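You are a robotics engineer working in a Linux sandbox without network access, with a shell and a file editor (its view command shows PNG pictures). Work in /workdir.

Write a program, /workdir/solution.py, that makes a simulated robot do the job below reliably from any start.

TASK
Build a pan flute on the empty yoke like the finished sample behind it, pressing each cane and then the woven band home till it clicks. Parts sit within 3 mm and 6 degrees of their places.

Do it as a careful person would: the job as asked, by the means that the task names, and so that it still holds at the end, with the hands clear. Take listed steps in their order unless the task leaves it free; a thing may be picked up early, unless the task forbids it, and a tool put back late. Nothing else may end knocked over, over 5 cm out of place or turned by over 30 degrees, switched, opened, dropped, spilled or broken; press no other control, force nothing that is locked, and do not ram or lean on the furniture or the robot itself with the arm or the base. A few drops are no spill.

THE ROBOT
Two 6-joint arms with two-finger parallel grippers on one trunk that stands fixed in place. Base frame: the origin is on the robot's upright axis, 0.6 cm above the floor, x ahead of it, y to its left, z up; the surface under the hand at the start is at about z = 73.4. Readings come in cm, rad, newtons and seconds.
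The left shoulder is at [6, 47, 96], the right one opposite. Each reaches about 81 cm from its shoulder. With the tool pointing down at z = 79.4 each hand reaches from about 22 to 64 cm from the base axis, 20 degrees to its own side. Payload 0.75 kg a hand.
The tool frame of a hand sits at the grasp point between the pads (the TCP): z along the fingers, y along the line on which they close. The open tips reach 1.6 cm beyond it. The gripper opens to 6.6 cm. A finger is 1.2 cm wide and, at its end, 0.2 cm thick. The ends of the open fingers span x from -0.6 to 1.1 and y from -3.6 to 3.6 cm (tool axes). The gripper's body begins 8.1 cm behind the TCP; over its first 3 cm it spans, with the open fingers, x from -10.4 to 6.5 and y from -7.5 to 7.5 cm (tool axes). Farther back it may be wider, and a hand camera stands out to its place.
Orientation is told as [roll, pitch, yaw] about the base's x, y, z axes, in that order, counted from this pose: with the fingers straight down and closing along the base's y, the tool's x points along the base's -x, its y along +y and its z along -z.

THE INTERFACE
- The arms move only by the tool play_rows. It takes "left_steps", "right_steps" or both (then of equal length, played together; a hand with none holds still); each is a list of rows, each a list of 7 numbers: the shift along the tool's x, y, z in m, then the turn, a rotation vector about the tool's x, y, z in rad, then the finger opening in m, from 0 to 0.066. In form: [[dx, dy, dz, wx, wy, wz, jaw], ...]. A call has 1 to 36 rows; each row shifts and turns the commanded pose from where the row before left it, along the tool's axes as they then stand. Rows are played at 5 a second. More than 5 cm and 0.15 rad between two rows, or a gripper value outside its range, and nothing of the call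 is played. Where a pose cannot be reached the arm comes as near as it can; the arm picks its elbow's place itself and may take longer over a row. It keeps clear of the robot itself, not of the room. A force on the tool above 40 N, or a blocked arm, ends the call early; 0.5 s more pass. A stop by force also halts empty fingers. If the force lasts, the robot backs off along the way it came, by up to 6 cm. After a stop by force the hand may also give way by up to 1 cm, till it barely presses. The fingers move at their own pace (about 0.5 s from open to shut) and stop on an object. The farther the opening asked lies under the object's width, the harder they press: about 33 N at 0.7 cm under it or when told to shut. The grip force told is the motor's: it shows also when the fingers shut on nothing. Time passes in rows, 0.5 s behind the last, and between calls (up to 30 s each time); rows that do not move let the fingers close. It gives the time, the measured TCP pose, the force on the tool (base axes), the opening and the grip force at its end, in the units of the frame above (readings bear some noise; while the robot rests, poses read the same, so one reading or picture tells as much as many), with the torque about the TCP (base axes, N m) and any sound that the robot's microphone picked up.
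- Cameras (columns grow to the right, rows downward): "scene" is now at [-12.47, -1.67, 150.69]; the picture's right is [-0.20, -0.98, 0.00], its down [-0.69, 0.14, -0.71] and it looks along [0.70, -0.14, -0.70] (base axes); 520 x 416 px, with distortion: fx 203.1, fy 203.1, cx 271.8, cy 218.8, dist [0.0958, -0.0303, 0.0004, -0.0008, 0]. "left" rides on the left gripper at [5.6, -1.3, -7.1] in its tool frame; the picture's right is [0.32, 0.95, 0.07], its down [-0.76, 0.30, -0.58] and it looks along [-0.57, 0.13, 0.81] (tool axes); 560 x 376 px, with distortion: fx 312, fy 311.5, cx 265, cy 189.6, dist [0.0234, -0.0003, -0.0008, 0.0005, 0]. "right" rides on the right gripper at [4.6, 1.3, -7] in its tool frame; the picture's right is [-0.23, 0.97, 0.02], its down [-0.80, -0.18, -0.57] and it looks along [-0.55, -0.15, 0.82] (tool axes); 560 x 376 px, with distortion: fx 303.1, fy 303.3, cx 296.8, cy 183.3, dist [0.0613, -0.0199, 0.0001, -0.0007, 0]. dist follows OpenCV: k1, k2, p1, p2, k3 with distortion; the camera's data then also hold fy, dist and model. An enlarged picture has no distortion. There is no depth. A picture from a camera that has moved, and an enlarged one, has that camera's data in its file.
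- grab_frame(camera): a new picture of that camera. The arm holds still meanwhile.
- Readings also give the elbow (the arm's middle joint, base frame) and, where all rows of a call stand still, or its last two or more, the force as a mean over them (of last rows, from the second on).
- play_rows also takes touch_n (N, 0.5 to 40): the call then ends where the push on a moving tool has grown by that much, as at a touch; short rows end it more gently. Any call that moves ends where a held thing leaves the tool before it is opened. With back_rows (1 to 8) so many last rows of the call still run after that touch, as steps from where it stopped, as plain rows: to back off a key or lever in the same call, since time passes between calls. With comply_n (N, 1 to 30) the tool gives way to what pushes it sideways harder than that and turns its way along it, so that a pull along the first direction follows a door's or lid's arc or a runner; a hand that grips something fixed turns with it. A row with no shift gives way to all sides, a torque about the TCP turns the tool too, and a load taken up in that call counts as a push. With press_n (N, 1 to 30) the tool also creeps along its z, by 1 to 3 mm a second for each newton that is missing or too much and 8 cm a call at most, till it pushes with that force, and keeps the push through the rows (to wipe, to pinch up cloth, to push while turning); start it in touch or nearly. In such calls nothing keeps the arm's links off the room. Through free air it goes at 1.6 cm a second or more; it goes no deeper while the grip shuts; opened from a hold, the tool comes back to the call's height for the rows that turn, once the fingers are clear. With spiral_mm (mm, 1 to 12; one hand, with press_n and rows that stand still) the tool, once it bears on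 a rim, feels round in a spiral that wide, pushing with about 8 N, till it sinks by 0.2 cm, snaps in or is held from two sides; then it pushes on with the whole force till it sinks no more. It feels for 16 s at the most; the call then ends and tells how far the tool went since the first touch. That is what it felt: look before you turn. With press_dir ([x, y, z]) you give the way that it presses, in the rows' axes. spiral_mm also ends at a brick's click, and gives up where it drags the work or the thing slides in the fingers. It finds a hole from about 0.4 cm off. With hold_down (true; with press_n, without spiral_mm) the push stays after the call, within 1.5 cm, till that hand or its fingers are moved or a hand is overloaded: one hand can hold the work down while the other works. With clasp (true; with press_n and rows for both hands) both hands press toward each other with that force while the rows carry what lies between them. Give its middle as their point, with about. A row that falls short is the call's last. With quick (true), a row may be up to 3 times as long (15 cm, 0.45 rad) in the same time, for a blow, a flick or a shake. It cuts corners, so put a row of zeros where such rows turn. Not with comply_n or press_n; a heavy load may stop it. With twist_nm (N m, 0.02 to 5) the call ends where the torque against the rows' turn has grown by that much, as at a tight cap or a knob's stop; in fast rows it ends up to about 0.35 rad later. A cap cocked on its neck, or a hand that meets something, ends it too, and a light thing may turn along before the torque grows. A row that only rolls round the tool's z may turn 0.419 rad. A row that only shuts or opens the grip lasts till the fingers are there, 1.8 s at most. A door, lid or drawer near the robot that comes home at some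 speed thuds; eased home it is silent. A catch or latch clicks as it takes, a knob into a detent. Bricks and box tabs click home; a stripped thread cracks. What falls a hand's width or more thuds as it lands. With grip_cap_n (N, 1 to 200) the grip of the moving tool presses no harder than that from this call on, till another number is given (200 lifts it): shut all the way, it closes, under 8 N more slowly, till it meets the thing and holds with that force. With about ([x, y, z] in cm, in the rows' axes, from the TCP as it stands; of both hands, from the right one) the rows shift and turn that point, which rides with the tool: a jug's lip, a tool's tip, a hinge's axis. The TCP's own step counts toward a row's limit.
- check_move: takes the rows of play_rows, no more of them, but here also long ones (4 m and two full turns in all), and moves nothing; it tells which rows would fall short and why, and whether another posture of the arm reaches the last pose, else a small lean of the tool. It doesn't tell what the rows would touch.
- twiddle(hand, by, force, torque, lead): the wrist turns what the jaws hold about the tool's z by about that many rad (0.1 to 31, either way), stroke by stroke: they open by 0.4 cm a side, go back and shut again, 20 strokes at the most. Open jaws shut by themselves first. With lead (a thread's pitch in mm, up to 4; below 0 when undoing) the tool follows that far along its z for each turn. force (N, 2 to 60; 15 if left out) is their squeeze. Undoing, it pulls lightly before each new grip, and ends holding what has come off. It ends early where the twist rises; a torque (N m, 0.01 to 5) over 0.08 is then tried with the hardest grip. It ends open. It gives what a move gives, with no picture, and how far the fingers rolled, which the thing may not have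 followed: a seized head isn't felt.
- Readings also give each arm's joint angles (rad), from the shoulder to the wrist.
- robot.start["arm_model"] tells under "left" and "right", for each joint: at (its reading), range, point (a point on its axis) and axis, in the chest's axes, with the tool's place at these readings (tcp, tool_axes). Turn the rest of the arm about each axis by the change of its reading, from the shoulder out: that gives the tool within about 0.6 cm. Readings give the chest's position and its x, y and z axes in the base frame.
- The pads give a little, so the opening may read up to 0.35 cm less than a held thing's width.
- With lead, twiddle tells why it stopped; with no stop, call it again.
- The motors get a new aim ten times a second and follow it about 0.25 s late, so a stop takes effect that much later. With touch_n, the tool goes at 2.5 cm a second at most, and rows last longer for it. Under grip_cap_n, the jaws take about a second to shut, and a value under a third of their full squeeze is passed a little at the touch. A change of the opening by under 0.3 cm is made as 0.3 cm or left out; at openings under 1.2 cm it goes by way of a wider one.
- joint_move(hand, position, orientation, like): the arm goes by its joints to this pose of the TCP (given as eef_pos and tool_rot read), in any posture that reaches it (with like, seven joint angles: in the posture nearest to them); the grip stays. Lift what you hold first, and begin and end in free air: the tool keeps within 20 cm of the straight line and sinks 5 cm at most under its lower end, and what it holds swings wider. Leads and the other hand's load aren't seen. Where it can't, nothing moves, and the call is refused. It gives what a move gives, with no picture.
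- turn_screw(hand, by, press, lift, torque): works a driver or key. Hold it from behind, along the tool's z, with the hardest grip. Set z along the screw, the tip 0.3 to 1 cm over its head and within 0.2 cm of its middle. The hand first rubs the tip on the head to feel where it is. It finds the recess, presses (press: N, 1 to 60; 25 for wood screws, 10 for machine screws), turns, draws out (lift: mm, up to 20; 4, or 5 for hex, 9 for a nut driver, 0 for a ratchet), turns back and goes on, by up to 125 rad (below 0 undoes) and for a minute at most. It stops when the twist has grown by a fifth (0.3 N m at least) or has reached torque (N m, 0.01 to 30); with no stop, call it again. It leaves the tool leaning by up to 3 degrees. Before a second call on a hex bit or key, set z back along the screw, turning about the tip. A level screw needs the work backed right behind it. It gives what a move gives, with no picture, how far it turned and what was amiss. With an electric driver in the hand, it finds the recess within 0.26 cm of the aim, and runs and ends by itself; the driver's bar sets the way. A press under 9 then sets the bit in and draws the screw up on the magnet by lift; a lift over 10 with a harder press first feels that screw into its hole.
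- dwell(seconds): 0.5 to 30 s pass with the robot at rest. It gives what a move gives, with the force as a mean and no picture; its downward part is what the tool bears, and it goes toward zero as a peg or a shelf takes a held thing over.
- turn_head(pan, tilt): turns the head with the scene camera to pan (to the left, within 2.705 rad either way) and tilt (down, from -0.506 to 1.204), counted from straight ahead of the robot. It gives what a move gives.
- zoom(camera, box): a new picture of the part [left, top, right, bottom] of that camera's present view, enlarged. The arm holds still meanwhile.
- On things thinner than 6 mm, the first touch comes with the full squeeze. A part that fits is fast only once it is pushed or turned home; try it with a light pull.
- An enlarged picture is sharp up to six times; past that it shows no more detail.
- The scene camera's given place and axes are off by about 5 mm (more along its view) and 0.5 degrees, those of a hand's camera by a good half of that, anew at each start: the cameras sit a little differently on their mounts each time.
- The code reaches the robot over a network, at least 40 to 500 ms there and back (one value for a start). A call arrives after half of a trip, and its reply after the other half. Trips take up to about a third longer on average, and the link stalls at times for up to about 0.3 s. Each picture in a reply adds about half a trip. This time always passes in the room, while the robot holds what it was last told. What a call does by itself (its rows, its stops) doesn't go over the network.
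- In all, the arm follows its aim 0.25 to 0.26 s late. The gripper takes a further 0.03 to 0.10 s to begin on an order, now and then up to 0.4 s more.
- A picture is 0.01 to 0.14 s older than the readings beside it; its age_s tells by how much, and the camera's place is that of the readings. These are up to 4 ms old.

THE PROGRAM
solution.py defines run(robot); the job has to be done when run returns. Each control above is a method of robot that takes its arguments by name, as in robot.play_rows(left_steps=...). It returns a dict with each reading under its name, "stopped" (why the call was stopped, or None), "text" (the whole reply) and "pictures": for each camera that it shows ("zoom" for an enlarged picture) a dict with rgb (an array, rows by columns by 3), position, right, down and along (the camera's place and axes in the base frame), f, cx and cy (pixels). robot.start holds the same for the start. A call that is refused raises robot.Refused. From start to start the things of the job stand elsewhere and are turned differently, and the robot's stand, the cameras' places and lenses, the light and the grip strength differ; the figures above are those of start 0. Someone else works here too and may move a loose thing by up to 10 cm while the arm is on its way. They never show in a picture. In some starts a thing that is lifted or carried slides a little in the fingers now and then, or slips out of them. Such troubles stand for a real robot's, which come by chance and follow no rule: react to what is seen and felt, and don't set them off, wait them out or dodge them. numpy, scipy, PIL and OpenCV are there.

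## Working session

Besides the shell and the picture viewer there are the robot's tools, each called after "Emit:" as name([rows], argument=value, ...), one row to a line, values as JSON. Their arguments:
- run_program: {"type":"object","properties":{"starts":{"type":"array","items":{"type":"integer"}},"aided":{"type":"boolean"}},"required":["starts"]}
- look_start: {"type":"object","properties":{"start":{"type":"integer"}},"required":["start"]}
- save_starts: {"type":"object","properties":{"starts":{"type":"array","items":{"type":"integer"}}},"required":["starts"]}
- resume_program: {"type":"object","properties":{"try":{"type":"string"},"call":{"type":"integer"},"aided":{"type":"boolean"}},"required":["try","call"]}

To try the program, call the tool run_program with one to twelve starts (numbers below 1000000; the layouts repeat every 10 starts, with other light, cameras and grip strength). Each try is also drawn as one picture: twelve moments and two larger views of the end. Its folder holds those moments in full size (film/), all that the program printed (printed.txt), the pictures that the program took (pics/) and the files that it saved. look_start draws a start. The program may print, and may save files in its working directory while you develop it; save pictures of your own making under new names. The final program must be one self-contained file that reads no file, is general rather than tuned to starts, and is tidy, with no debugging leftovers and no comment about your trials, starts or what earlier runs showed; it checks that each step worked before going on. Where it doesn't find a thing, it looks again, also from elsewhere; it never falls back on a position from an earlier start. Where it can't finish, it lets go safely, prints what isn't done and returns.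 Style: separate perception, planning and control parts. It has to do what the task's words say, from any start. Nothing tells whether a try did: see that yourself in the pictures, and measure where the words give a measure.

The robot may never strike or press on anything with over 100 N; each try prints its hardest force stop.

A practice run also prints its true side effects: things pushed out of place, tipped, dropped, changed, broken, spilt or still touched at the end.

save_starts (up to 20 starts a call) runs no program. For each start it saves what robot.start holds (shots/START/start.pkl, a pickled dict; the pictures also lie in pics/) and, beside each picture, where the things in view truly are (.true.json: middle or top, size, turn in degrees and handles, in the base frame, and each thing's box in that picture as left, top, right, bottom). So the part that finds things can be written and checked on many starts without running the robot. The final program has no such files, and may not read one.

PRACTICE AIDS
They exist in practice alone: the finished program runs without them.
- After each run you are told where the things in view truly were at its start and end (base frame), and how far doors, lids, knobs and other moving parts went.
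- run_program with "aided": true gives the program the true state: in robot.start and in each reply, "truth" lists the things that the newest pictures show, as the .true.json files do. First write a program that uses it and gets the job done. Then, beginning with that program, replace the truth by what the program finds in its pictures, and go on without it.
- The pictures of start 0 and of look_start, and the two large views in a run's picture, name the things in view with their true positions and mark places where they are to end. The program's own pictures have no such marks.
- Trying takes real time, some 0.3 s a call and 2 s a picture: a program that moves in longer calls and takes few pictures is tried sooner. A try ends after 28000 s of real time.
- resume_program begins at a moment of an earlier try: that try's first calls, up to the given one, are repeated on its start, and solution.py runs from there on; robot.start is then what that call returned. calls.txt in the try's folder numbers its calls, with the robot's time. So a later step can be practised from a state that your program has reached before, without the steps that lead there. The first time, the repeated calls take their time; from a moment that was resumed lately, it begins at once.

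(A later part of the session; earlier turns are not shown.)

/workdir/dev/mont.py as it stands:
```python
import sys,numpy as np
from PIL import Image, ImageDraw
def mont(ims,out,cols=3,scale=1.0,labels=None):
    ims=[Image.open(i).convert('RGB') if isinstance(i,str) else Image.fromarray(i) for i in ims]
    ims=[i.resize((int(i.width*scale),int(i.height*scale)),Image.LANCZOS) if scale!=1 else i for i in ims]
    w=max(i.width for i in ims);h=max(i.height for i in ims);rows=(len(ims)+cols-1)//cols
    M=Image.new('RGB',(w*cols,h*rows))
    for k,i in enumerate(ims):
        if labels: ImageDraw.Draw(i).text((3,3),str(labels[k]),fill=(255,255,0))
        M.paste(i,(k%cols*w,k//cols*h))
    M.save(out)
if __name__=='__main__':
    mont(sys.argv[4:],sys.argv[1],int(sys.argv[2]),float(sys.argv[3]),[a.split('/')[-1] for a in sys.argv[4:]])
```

Emit:
run_program(starts=[193,198,199,200,201,202,203,204,205,206,207,208])

```text
start 193: the program ran to its end; ended at 1067 s after 456 calls; force stops 0; side effects: none; picture: runs/046_start193/film.png
truly, at the start (base frame, cm): red-banded cane middle [54.1, -19.5, 83.3], turned -90.0 degrees; orange-banded cane middle [53.8, 26.7, 82.4], turned -90.0 degrees; yellow-banded cane middle [53.8, 37.1, 81.6], turned -90.0 degrees; green-banded cane middle [54.1, -24.7, 81.2], turned -90.0 degrees; teal-banded cane middle [53.8, 21.5, 80.5], turned -90.0 degrees; blue-banded cane middle [53.8, 31.9, 79.9], turned -90.0 degrees; purple-banded cane middle [54.1, -29.9, 79.4], turned -90.0 degrees; woven band middle [42.4, -23.7, 75.3], turned -90.0 degrees; flute yoke middle [53.0, 2.3, 79.2], turned -90.0 degrees
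truly, at the end (base frame, cm): red-banded cane middle [53.0, 8.6, 83.7], turned -63.0 degrees; orange-banded cane middle [53.0, 6.3, 82.8], turned -77.0 degrees; yellow-banded cane middle [53.0, 4.0, 82.0], turned -89.0 degrees; green-banded cane middle [53.0, 1.8, 81.6], turned -56.0 degrees; teal-banded cane middle [53.0, -0.3, 80.9], turned 156.0 degrees; blue-banded cane middle [53.0, -2.3, 80.3], turned -170.0 degrees; purple-banded cane middle [53.0, -4.3, 79.8], turned -39.0 degrees; woven band middle [53.0, 2.3, 80.7], turned -90.0 degrees
The pan flute is built.

start 198: the program ran to its end; ended at 788 s after 435 calls; force stops 0; side effects: none; picture: runs/046_start198/film.png
truly, at the start (base frame, cm): red-banded cane middle [57.9, -39.4, 83.2], turned -85.0 degrees; orange-banded cane middle [52.3, 22.1, 82.3], turned -85.0 degrees; yellow-banded cane middle [52.8, 16.9, 81.5], turned -85.0 degrees; green-banded cane middle [57.5, -34.3, 81.1], turned -85.0 degrees; teal-banded cane middle [53.3, 11.7, 80.5], turned -85.0 degrees; blue-banded cane middle [58.4, -44.6, 79.9], turned -85.0 degrees; purple-banded cane middle [53.8, 6.6, 79.3], turned -85.0 degrees; woven band middle [42.4, -23.3, 75.3], turned -110.0 degrees; comb frame middle [49.1, 90.8, 80.3], turned -85.0 degrees; foundation frame middle [48.7, 95.8, 80.3], turned -85.0 degrees; comb frame middle [48.2, 100.8, 80.3], turned -85.0 degrees; crown board middle [30.8, 96.7, 75.7], turned -85.0 degrees; flute yoke middle [54.5, -12.6, 79.2], turned -85.0 degrees
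truly, at the end (base frame, cm): red-banded cane middle [53.9, -6.4, 83.6], turned -88.0 degrees; orange-banded cane middle [54.1, -8.7, 82.7], turned -99.0 degrees; yellow-banded cane middle [54.3, -11.0, 81.9], turned -100.0 degrees; green-banded cane middle [54.5, -13.2, 81.5], turned 53.0 degrees; teal-banded cane middle [54.7, -15.3, 80.9], turned 17.0 degrees; blue-banded cane middle [54.9, -17.3, 80.3], turned 76.0 degrees; purple-banded cane middle [55.1, -19.3, 79.7], turned -43.0 degrees; woven band middle [54.5, -12.7, 80.6], turned -85.0 degrees
The pan flute is built.

start 199: the program ran to its end; ended at 982 s after 461 calls; force stops 0; side effects: none; picture: runs/046_start199/film.png
truly, at the start (base frame, cm): red-banded cane middle [60.4, -27.7, 83.2], turned -87.0 degrees; orange-banded cane middle [57.4, 23.6, 82.3], turned -87.0 degrees; yellow-banded cane middle [60.7, -32.9, 81.5], turned -87.0 degrees; green-banded cane middle [56.8, 34.0, 81.1], turned -87.0 degrees; teal-banded cane middle [57.1, 28.8, 80.5], turned -87.0 degrees; blue-banded cane middle [57.7, 18.4, 79.9], turned -87.0 degrees; purple-banded cane middle [60.1, -22.5, 79.3], turned -87.0 degrees; woven band middle [49.6, -25.1, 75.3], turned -88.0 degrees; flute yoke middle [57.8, -0.8, 79.2], turned -87.0 degrees
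truly, at the end (base frame, cm): red-banded cane middle [57.4, 5.6, 83.6], turned -46.0 degrees; orange-banded cane middle [57.6, 3.3, 82.7], turned -81.0 degrees; yellow-banded cane middle [57.7, 1.0, 81.9], turned -49.0 degrees; green-banded cane middle [57.8, -1.2, 81.5], turned -63.0 degrees; teal-banded cane middle [57.9, -3.3, 80.9], turned -63.0 degrees; blue-banded cane middle [58.1, -5.4, 80.3], turned -169.0 degrees; purple-banded cane middle [58.2, -7.3, 79.7], turned 68.0 degrees; woven band middle [57.8, -0.7, 80.6], turned -87.0 degrees
The pan flute is built.

start 200: the program ran to its end; ended at 771 s after 370 calls; force stops 0; side effects: none; picture: runs/046_start200/film.png
truly, at the start (base frame, cm): red-banded cane middle [52.4, 9.4, 82.2], turned -91.0 degrees; orange-banded cane middle [52.5, 19.8, 81.3], turned -91.0 degrees; yellow-banded cane middle [52.0, -36.8, 80.5], turned -91.0 degrees; green-banded cane middle [51.9, -42.0, 80.1], turned -91.0 degrees; teal-banded cane middle [52.5, 14.6, 79.4], turned -91.0 degrees; blue-banded cane middle [51.9, -47.2, 78.8], turned -91.0 degrees; purple-banded cane middle [52.4, 4.2, 78.3], turned -91.0 degrees; woven band middle [34.4, -28.9, 74.2], turned 87.0 degrees; comb frame middle [56.2, 88.4, 79.2], turned -91.0 degrees; crown board middle [38.6, 96.1, 74.6], turned -91.0 degrees; flute yoke middle [51.2, -15.0, 78.1], turned -91.0 degrees; foundation frame middle [56.3, 93.4, 79.2], turned -91.0 degrees; comb frame middle [56.4, 98.4, 79.2], turned -91.0 degrees
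truly, at the end (base frame, cm): red-banded cane middle [51.3, -8.7, 82.6], turned -62.0 degrees; orange-banded cane middle [51.2, -11.0, 81.7], turned 27.0 degrees; yellow-banded cane middle [51.2, -13.3, 80.9], turned 61.0 degrees; green-banded cane middle [51.2, -15.5, 80.5], turned 84.0 degrees; teal-banded cane middle [51.2, -17.6, 79.8], turned -108.0 degrees; blue-banded cane middle [51.1, -19.7, 79.2], turned 99.0 degrees; purple-banded cane middle [51.1, -21.6, 78.7], turned -41.0 degrees; woven band middle [51.2, -15.0, 79.6], turned -91.0 degrees; flute yoke middle [51.2, -15.0, 78.1], turned -91.0 degrees
The pan flute is built.

start 201: the program ran to its end; ended at 760 s after 427 calls; force stops 0; side effects: none; picture: runs/046_start201/film.png
truly, at the start (base frame, cm): red-banded cane middle [54.2, -40.6, 82.1], turned -89.0 degrees; orange-banded cane middle [53.0, 10.8, 81.2], turned -89.0 degrees; yellow-banded cane middle [52.7, 21.2, 80.4], turned -89.0 degrees; green-banded cane middle [54.1, -35.4, 80.0], turned -89.0 degrees; teal-banded cane middle [53.1, 5.6, 79.3], turned -89.0 degrees; blue-banded cane middle [52.9, 16.0, 78.7], turned -89.0 degrees; purple-banded cane middle [54.3, -45.8, 78.2], turned -89.0 degrees; woven band middle [41.9, -25.1, 74.1], turned -70.0 degrees; flute yoke middle [52.6, -13.6, 78.0], turned -89.0 degrees; comb frame middle [54.1, 90.0, 79.1], turned -89.0 degrees; foundation frame middle [54.0, 95.0, 79.1], turned -89.0 degrees; crown board middle [36.2, 97.0, 74.5], turned -89.0 degrees; comb frame middle [53.9, 100.0, 79.1], turned -89.0 degrees
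truly, at the end (base frame, cm): red-banded cane middle [52.5, -7.3, 82.5], turned -98.0 degrees; orange-banded cane middle [52.5, -9.7, 81.6], turned -70.0 degrees; yellow-banded cane middle [52.6, -11.9, 80.8], turned 21.0 degrees; green-banded cane middle [52.6, -14.1, 80.4], turned 78.0 degrees; teal-banded cane middle [52.7, -16.2, 79.7], turned -30.0 degrees; blue-banded cane middle [52.7, -18.3, 79.1], turned 5.0 degrees; purple-banded cane middle [52.8, -20.2, 78.6], turned 81.0 degrees; woven band middle [52.6, -13.6, 79.4], turned -89.0 degrees
The pan flute is built.

start 202: the program ran to its end; ended at 773 s after 487 calls; force stops 0; side effects: none; picture: runs/046_start202/film.png
truly, at the start (base frame, cm): red-banded cane middle [53.9, 7.0, 83.5], turned -88.0 degrees; orange-banded cane middle [55.8, -44.3, 82.6], turned -88.0 degrees; yellow-banded cane middle [53.5, 17.4, 81.8], turned -88.0 degrees; green-banded cane middle [54.1, 1.8, 81.4], turned -88.0 degrees; teal-banded cane middle [55.6, -39.1, 80.7], turned -88.0 degrees; blue-banded cane middle [56.0, -49.5, 80.1], turned -88.0 degrees; purple-banded cane middle [53.7, 12.2, 79.6], turned -88.0 degrees; woven band middle [35.0, -27.3, 75.5], turned -77.0 degrees; flute yoke middle [53.8, -17.4, 79.4], turned -88.0 degrees
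truly, at the end (base frame, cm): red-banded cane middle [53.5, -11.1, 83.9], turned 147.0 degrees; orange-banded cane middle [53.6, -13.4, 83.0], turned -66.0 degrees; yellow-banded cane middle [53.7, -15.7, 82.2], turned 16.0 degrees; green-banded cane middle [53.8, -17.9, 81.8], turned -12.0 degrees; teal-banded cane middle [53.8, -20.0, 81.1], turned 64.0 degrees; blue-banded cane middle [53.9, -22.1, 80.5], turned -70.0 degrees; purple-banded cane middle [54.0, -24.0, 80.0], turned -104.0 degrees; woven band middle [53.7, -17.4, 80.8], turned -88.0 degrees; flute yoke middle [53.7, -17.4, 79.4], turned -88.0 degrees
The pan flute is built.

start 203: the program ran to its end; ended at 993 s after 451 calls; force stops 0; side effects: none; picture: runs/046_start203/film.png
truly, at the start (base frame, cm): red-banded cane middle [59.1, -24.5, 82.5], turned -90.0 degrees; orange-banded cane middle [58.9, 21.7, 81.6], turned -90.0 degrees; yellow-banded cane middle [58.8, 32.1, 80.8], turned -90.0 degrees; green-banded cane middle [59.1, -29.7, 80.4], turned -90.0 degrees; teal-banded cane middle [58.9, 16.5, 79.8], turned -90.0 degrees; blue-banded cane middle [58.8, 26.9, 79.2], turned -90.0 degrees; purple-banded cane middle [59.2, -34.9, 78.6], turned -90.0 degrees; woven band middle [47.4, -28.7, 74.6], turned -90.0 degrees; comb frame middle [61.4, 100.8, 79.6], turned -90.0 degrees; crown board middle [43.7, 108.2, 75.0], turned -90.0 degrees; foundation frame middle [61.4, 105.8, 79.6], turned -90.0 degrees; comb frame middle [61.4, 110.8, 79.6], turned -90.0 degrees
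truly, at the end (base frame, cm): red-banded cane middle [58.0, 3.6, 82.9], turned 15.0 degrees; orange-banded cane middle [58.0, 1.3, 82.0], turned 159.0 degrees; yellow-banded cane middle [58.0, -1.0, 81.2], turned -132.0 degrees; green-banded cane middle [58.0, -3.2, 80.8], turned -86.0 degrees; teal-banded cane middle [58.0, -5.3, 80.2], turned 153.0 degrees; blue-banded cane middle [58.0, -7.4, 79.6], turned -123.0 degrees; purple-banded cane middle [58.0, -9.3, 79.0], turned -90.0 degrees; woven band middle [58.0, -2.7, 79.9], turned -90.0 degrees
The pan flute is built.

start 204: the program ran to its end; ended at 1181 s after 476 calls; force stops 0; side effects: none; picture: runs/046_start204/film.png
truly, at the start (base frame, cm): red-banded cane middle [56.6, -26.5, 83.4], turned -89.0 degrees; orange-banded cane middle [55.8, 24.8, 82.5], turned -89.0 degrees; yellow-banded cane middle [56.7, -31.7, 81.7], turned -89.0 degrees; green-banded cane middle [55.9, 14.5, 81.3], turned -89.0 degrees; teal-banded cane middle [55.9, 19.6, 80.7], turned -89.0 degrees; blue-banded cane middle [56.7, -36.9, 80.1], turned -89.0 degrees; purple-banded cane middle [55.7, 30.0, 79.5], turned -89.0 degrees; woven band middle [45.6, -17.7, 75.5], turned -53.0 degrees; comb frame middle [57.6, 98.8, 80.5], turned -89.0 degrees; foundation frame middle [57.5, 103.8, 80.5], turned -89.0 degrees; crown board middle [39.8, 106.0, 75.9], turned -89.0 degrees; comb frame middle [57.5, 108.8, 80.5], turned -89.0 degrees; flute yoke middle [55.2, -4.8, 79.4], turned -89.0 degrees
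truly, at the end (base frame, cm): red-banded cane middle [55.1, 1.6, 83.8], turned 26.0 degrees; orange-banded cane middle [55.1, -0.7, 82.9], turned 155.0 degrees; yellow-banded cane middle [55.2, -3.0, 82.1], turned 52.0 degrees; green-banded cane middle [55.2, -5.2, 81.7], turned 125.0 degrees; teal-banded cane middle [55.2, -7.3, 81.1], turned 108.0 degrees; blue-banded cane middle [55.3, -9.4, 80.5], turned -87.0 degrees; purple-banded cane middle [55.3, -11.3, 79.9], turned -118.0 degrees; woven band middle [55.2, -4.7, 80.8], turned -89.0 degrees
The pan flute is built.

start 205: the program ran to its end; ended at 1033 s after 436 calls; force stops 0; side effects: none; picture: runs/046_start205/film.png
truly, at the start (base frame, cm): red-banded cane middle [61.5, 30.1, 81.9], turned -90.0 degrees; orange-banded cane middle [61.5, 40.5, 81.0], turned -90.0 degrees; yellow-banded cane middle [61.5, 35.3, 80.2], turned -90.0 degrees; green-banded cane middle [61.5, 45.7, 79.8], turned -90.0 degrees; teal-banded cane middle [61.7, -16.1, 79.2], turned -90.0 degrees; blue-banded cane middle [61.7, -10.9, 78.6], turned -90.0 degrees; purple-banded cane middle [61.7, -21.3, 78.0], turned -90.0 degrees; woven band middle [39.3, -3.1, 74.0], turned -131.0 degrees; flute yoke middle [60.6, 10.9, 77.9], turned -90.0 degrees
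truly, at the end (base frame, cm): red-banded cane middle [60.6, 17.3, 82.3], turned 146.0 degrees; orange-banded cane middle [60.6, 14.9, 81.4], turned -104.0 degrees; yellow-banded cane middle [60.6, 12.6, 80.6], turned -169.0 degrees; green-banded cane middle [60.6, 10.4, 80.2], turned -95.0 degrees; teal-banded cane middle [60.6, 8.3, 79.6], turned 161.0 degrees; blue-banded cane middle [60.6, 6.3, 79.0], turned 25.0 degrees; purple-banded cane middle [60.6, 4.3, 78.4], turned -73.0 degrees; woven band middle [60.6, 10.9, 79.3], turned -90.0 degrees
The pan flute is built.

start 206: the program ran to its end; ended at 680 s after 430 calls; force stops 0; side effects: none; picture: runs/046_start206/film.png
truly, at the start (base frame, cm): red-banded cane middle [57.1, 15.9, 83.6], turned -88.0 degrees; orange-banded cane middle [58.6, -35.5, 82.7], turned -88.0 degrees; yellow-banded cane middle [56.9, 21.1, 81.9], turned -88.0 degrees; green-banded cane middle [58.4, -30.3, 81.5], turned -88.0 degrees; teal-banded cane middle [57.2, 10.7, 80.9], turned -88.0 degrees; blue-banded cane middle [56.8, 26.2, 80.3], turned -86.0 degrees; purple-banded cane middle [58.7, -40.7, 79.7], turned -88.0 degrees; woven band middle [49.7, -28.7, 75.7], turned -102.0 degrees; flute yoke middle [56.8, -8.5, 79.6], turned -88.0 degrees
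truly, at the end (base frame, cm): red-banded cane middle [56.6, -2.2, 84.0], turned 145.0 degrees; orange-banded cane middle [56.6, -4.6, 83.1], turned -85.0 degrees; yellow-banded cane middle [56.7, -6.9, 82.3], turned 112.0 degrees; green-banded cane middle [56.7, -9.1, 81.9], turned -86.0 degrees; teal-banded cane middle [56.8, -11.2, 81.3], turned -132.0 degrees; blue-banded cane middle [56.9, -13.2, 80.7], turned -107.0 degrees; purple-banded cane middle [56.9, -15.2, 80.1], turned -74.0 degrees; woven band middle [56.7, -8.6, 81.0], turned -88.0 degrees
The pan flute is built.

start 207: the program ran to its end; ended at 820 s after 430 calls; force stops 0; side effects: none; picture: runs/046_start207/film.png
truly, at the start (base frame, cm): red-banded cane middle [54.0, 7.9, 82.8], turned -88.0 degrees; orange-banded cane middle [55.4, -38.3, 81.9], turned -88.0 degrees; yellow-banded cane middle [54.1, 2.7, 81.1], turned -88.0 degrees; green-banded cane middle [55.8, -48.7, 80.7], turned -88.0 degrees; teal-banded cane middle [53.8, 13.1, 80.0], turned -88.0 degrees; blue-banded cane middle [55.6, -43.5, 79.4], turned -88.0 degrees; purple-banded cane middle [53.6, 18.3, 78.9], turned -88.0 degrees; woven band middle [45.4, -26.0, 74.8], turned -88.0 degrees; flute yoke middle [53.7, -16.5, 78.7], turned -88.0 degrees
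truly, at the end (base frame, cm): red-banded cane middle [53.5, -10.2, 83.2], turned 142.0 degrees; orange-banded cane middle [53.6, -12.5, 82.3], turned 79.0 degrees; yellow-banded cane middle [53.6, -14.8, 81.5], turned -29.0 degrees; green-banded cane middle [53.7, -17.0, 81.1], turned -72.0 degrees; teal-banded cane middle [53.8, -19.1, 80.4], turned -100.0 degrees; blue-banded cane middle [53.8, -21.2, 79.8], turned 72.0 degrees; purple-banded cane middle [53.9, -23.1, 79.3], turned -105.0 degrees; woven band middle [53.7, -16.5, 80.1], turned -88.0 degrees; flute yoke middle [53.7, -16.5, 78.7], turned -88.0 degrees
The pan flute is built.

start 208: the program ran to its end; ended at 721 s after 393 calls; force stops 0; side effects: none; picture: runs/046_start208/film.png
truly, at the start (base frame, cm): red-banded cane middle [57.9, -39.4, 81.8], turned -85.0 degrees; orange-banded cane middle [52.3, 22.1, 80.9], turned -85.0 degrees; yellow-banded cane middle [52.8, 16.9, 80.1], turned -85.0 degrees; green-banded cane middle [57.5, -34.3, 79.7], turned -85.0 degrees; teal-banded cane middle [53.3, 11.7, 79.0], turned -85.0 degrees; blue-banded cane middle [58.4, -44.6, 78.4], turned -85.0 degrees; purple-banded cane middle [53.8, 6.6, 77.9], turned -85.0 degrees; woven band middle [42.4, -23.3, 73.8], turned -110.0 degrees; flute yoke middle [54.5, -12.6, 77.7], turned -85.0 degrees
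truly, at the end (base frame, cm): red-banded cane middle [54.0, -6.3, 82.2], turned -88.0 degrees; orange-banded cane middle [54.2, -8.7, 81.3], turned -100.0 degrees; yellow-banded cane middle [54.4, -11.0, 80.5], turned -100.0 degrees; green-banded cane middle [54.6, -13.1, 80.1], turned 60.0 degrees; teal-banded cane middle [54.8, -15.3, 79.4], turned 20.0 degrees; blue-banded cane middle [54.9, -17.3, 78.8], turned -62.0 degrees; purple-banded cane middle [55.1, -19.2, 78.3], turned -44.0 degrees; woven band middle [54.5, -12.7, 79.2], turned -85.0 degrees
The pan flute is built.
```

```bash
cd /workdir; md5sum solution.py; cat src/*.py | md5sum; python3 - <<'E'
import numpy as np
H=np.array((-6.36,-4.0,-1.72,0.48,2.6,4.64,6.6))
# true end positions from the last run: seven canes, then the band, and its turn
E={193:([53,8.6,53,6.3,53,4,53,1.8,53,-.3,53,-2.3,53,-4.3,53,2.3],-90),198:([53.9,-6.4,54.1,-8.7,54.3,-11,54.5,-13.2,54.7,-15.3,54.9,-17.3,55.1,-19.3,54.5,-12.7],-85),
199:([57.4,5.6,57.6,3.3,57.7,1,57.8,-1.2,57.9,-3.3,58.1,-5.4,58.2,-7.3,57.8,-.7],-87),200:([51.3,-8.7,51.2,-11,51.2,-13.3,51.2,-15.5,51.2,-17.6,51.1,-19.7,51.1,-21.6,51.2,-15],-91),
201:([52.5,-7.3,52.5,-9.7,52.6,-11.9,52.6,-14.1,52.7,-16.2,52.7,-18.3,52.8,-20.2,52.6,-13.6],-89),202:([53.5,-11.1,53.6,-13.4,53.7,-15.7,53.8,-17.9,53.8,-20,53.9,-22.1,54,-24,53.7,-17.4],-88),
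203:([58,3.6,58,1.3,58,-1,58,-3.2,58,-5.3,58,-7.4,58,-9.3,58,-2.7],-90),204:([55.1,1.6,55.1,-.7,55.2,-3,55.2,-5.2,55.2,-7.3,55.3,-9.4,55.3,-11.3,55.2,-4.7],-89),
205:([60.6,17.3,60.6,14.9,60.6,12.6,60.6,10.4,60.6,8.3,60.6,6.3,60.6,4.3,60.6,10.9],-90),206:([56.6,-2.2,56.6,-4.6,56.7,-6.9,56.7,-9.1,56.8,-11.2,56.9,-13.2,56.9,-15.2,56.7,-8.6],-88),
207:([53.5,-10.2,53.6,-12.5,53.6,-14.8,53.7,-17,53.8,-19.1,53.8,-21.2,53.9,-23.1,53.7,-16.5],-88),208:([54,-6.3,54.2,-8.7,54.4,-11,54.6,-13.1,54.8,-15.3,54.9,-17.3,55.1,-19.2,54.5,-12.7],-85)}
print({s:round(10*float(np.linalg.norm((p:=np.reshape(v,(8,2)))[:7]-p[7]-H[:,None]*[np.cos(np.radians(a)),np.sin(np.radians(a))],axis=1).max()),1) for s,(v,a) in E.items()},'mm')
E
F=""; for d in runs/046_*; do f=$(ls $d/pics/*zoom.png | sort -V | tail -2 | head -1); cp $f /tmp/end_${d##*start}.png; F="$F /tmp/end_${d##*start}.png"; done; python3 dev/mont.py /tmp/m.png 4 0.6 $F
```

```text
62b3a1462b716d6051f1ca406b4a21f4  solution.py
62b3a1462b716d6051f1ca406b4a21f4  -
{193: 0.6, 198: 0.6, 199: 0.9, 200: 0.7, 201: 1.0, 202: 0.9, 203: 0.6, 204: 0.6, 205: 0.4, 206: 1.3, 207: 0.9, 208: 1.0} mm
```

View /tmp/m.png

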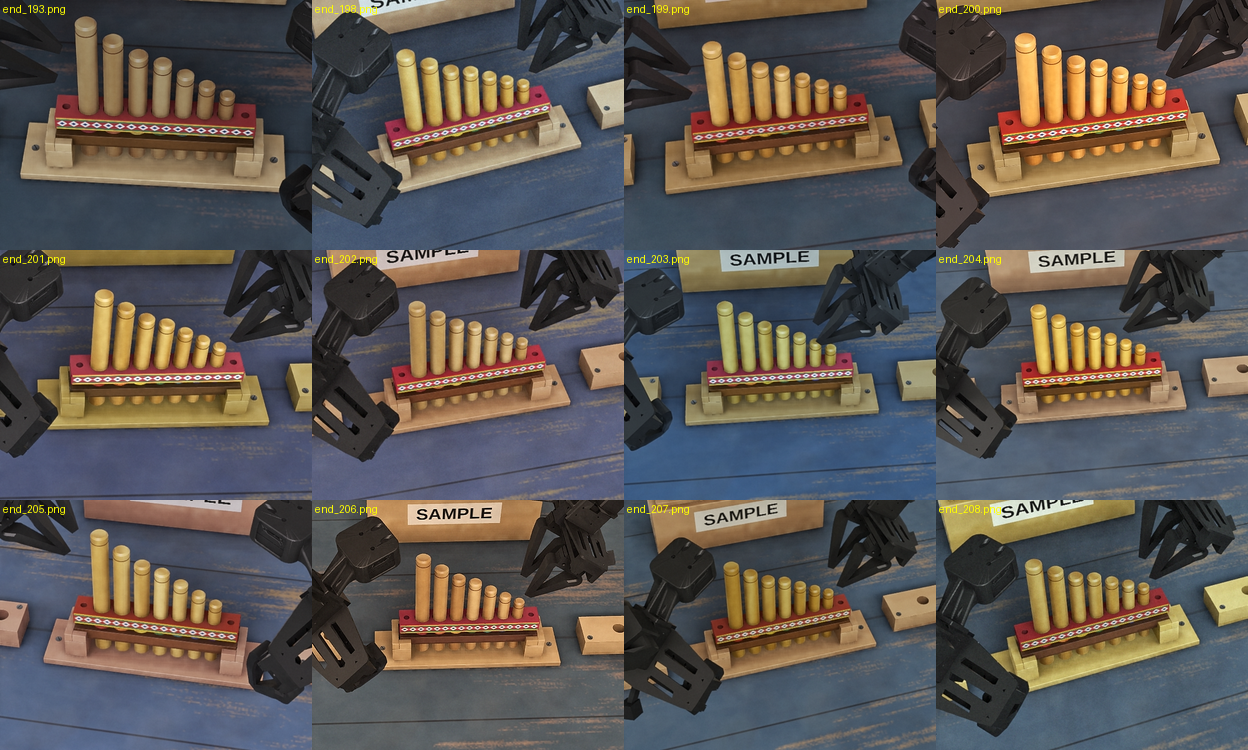

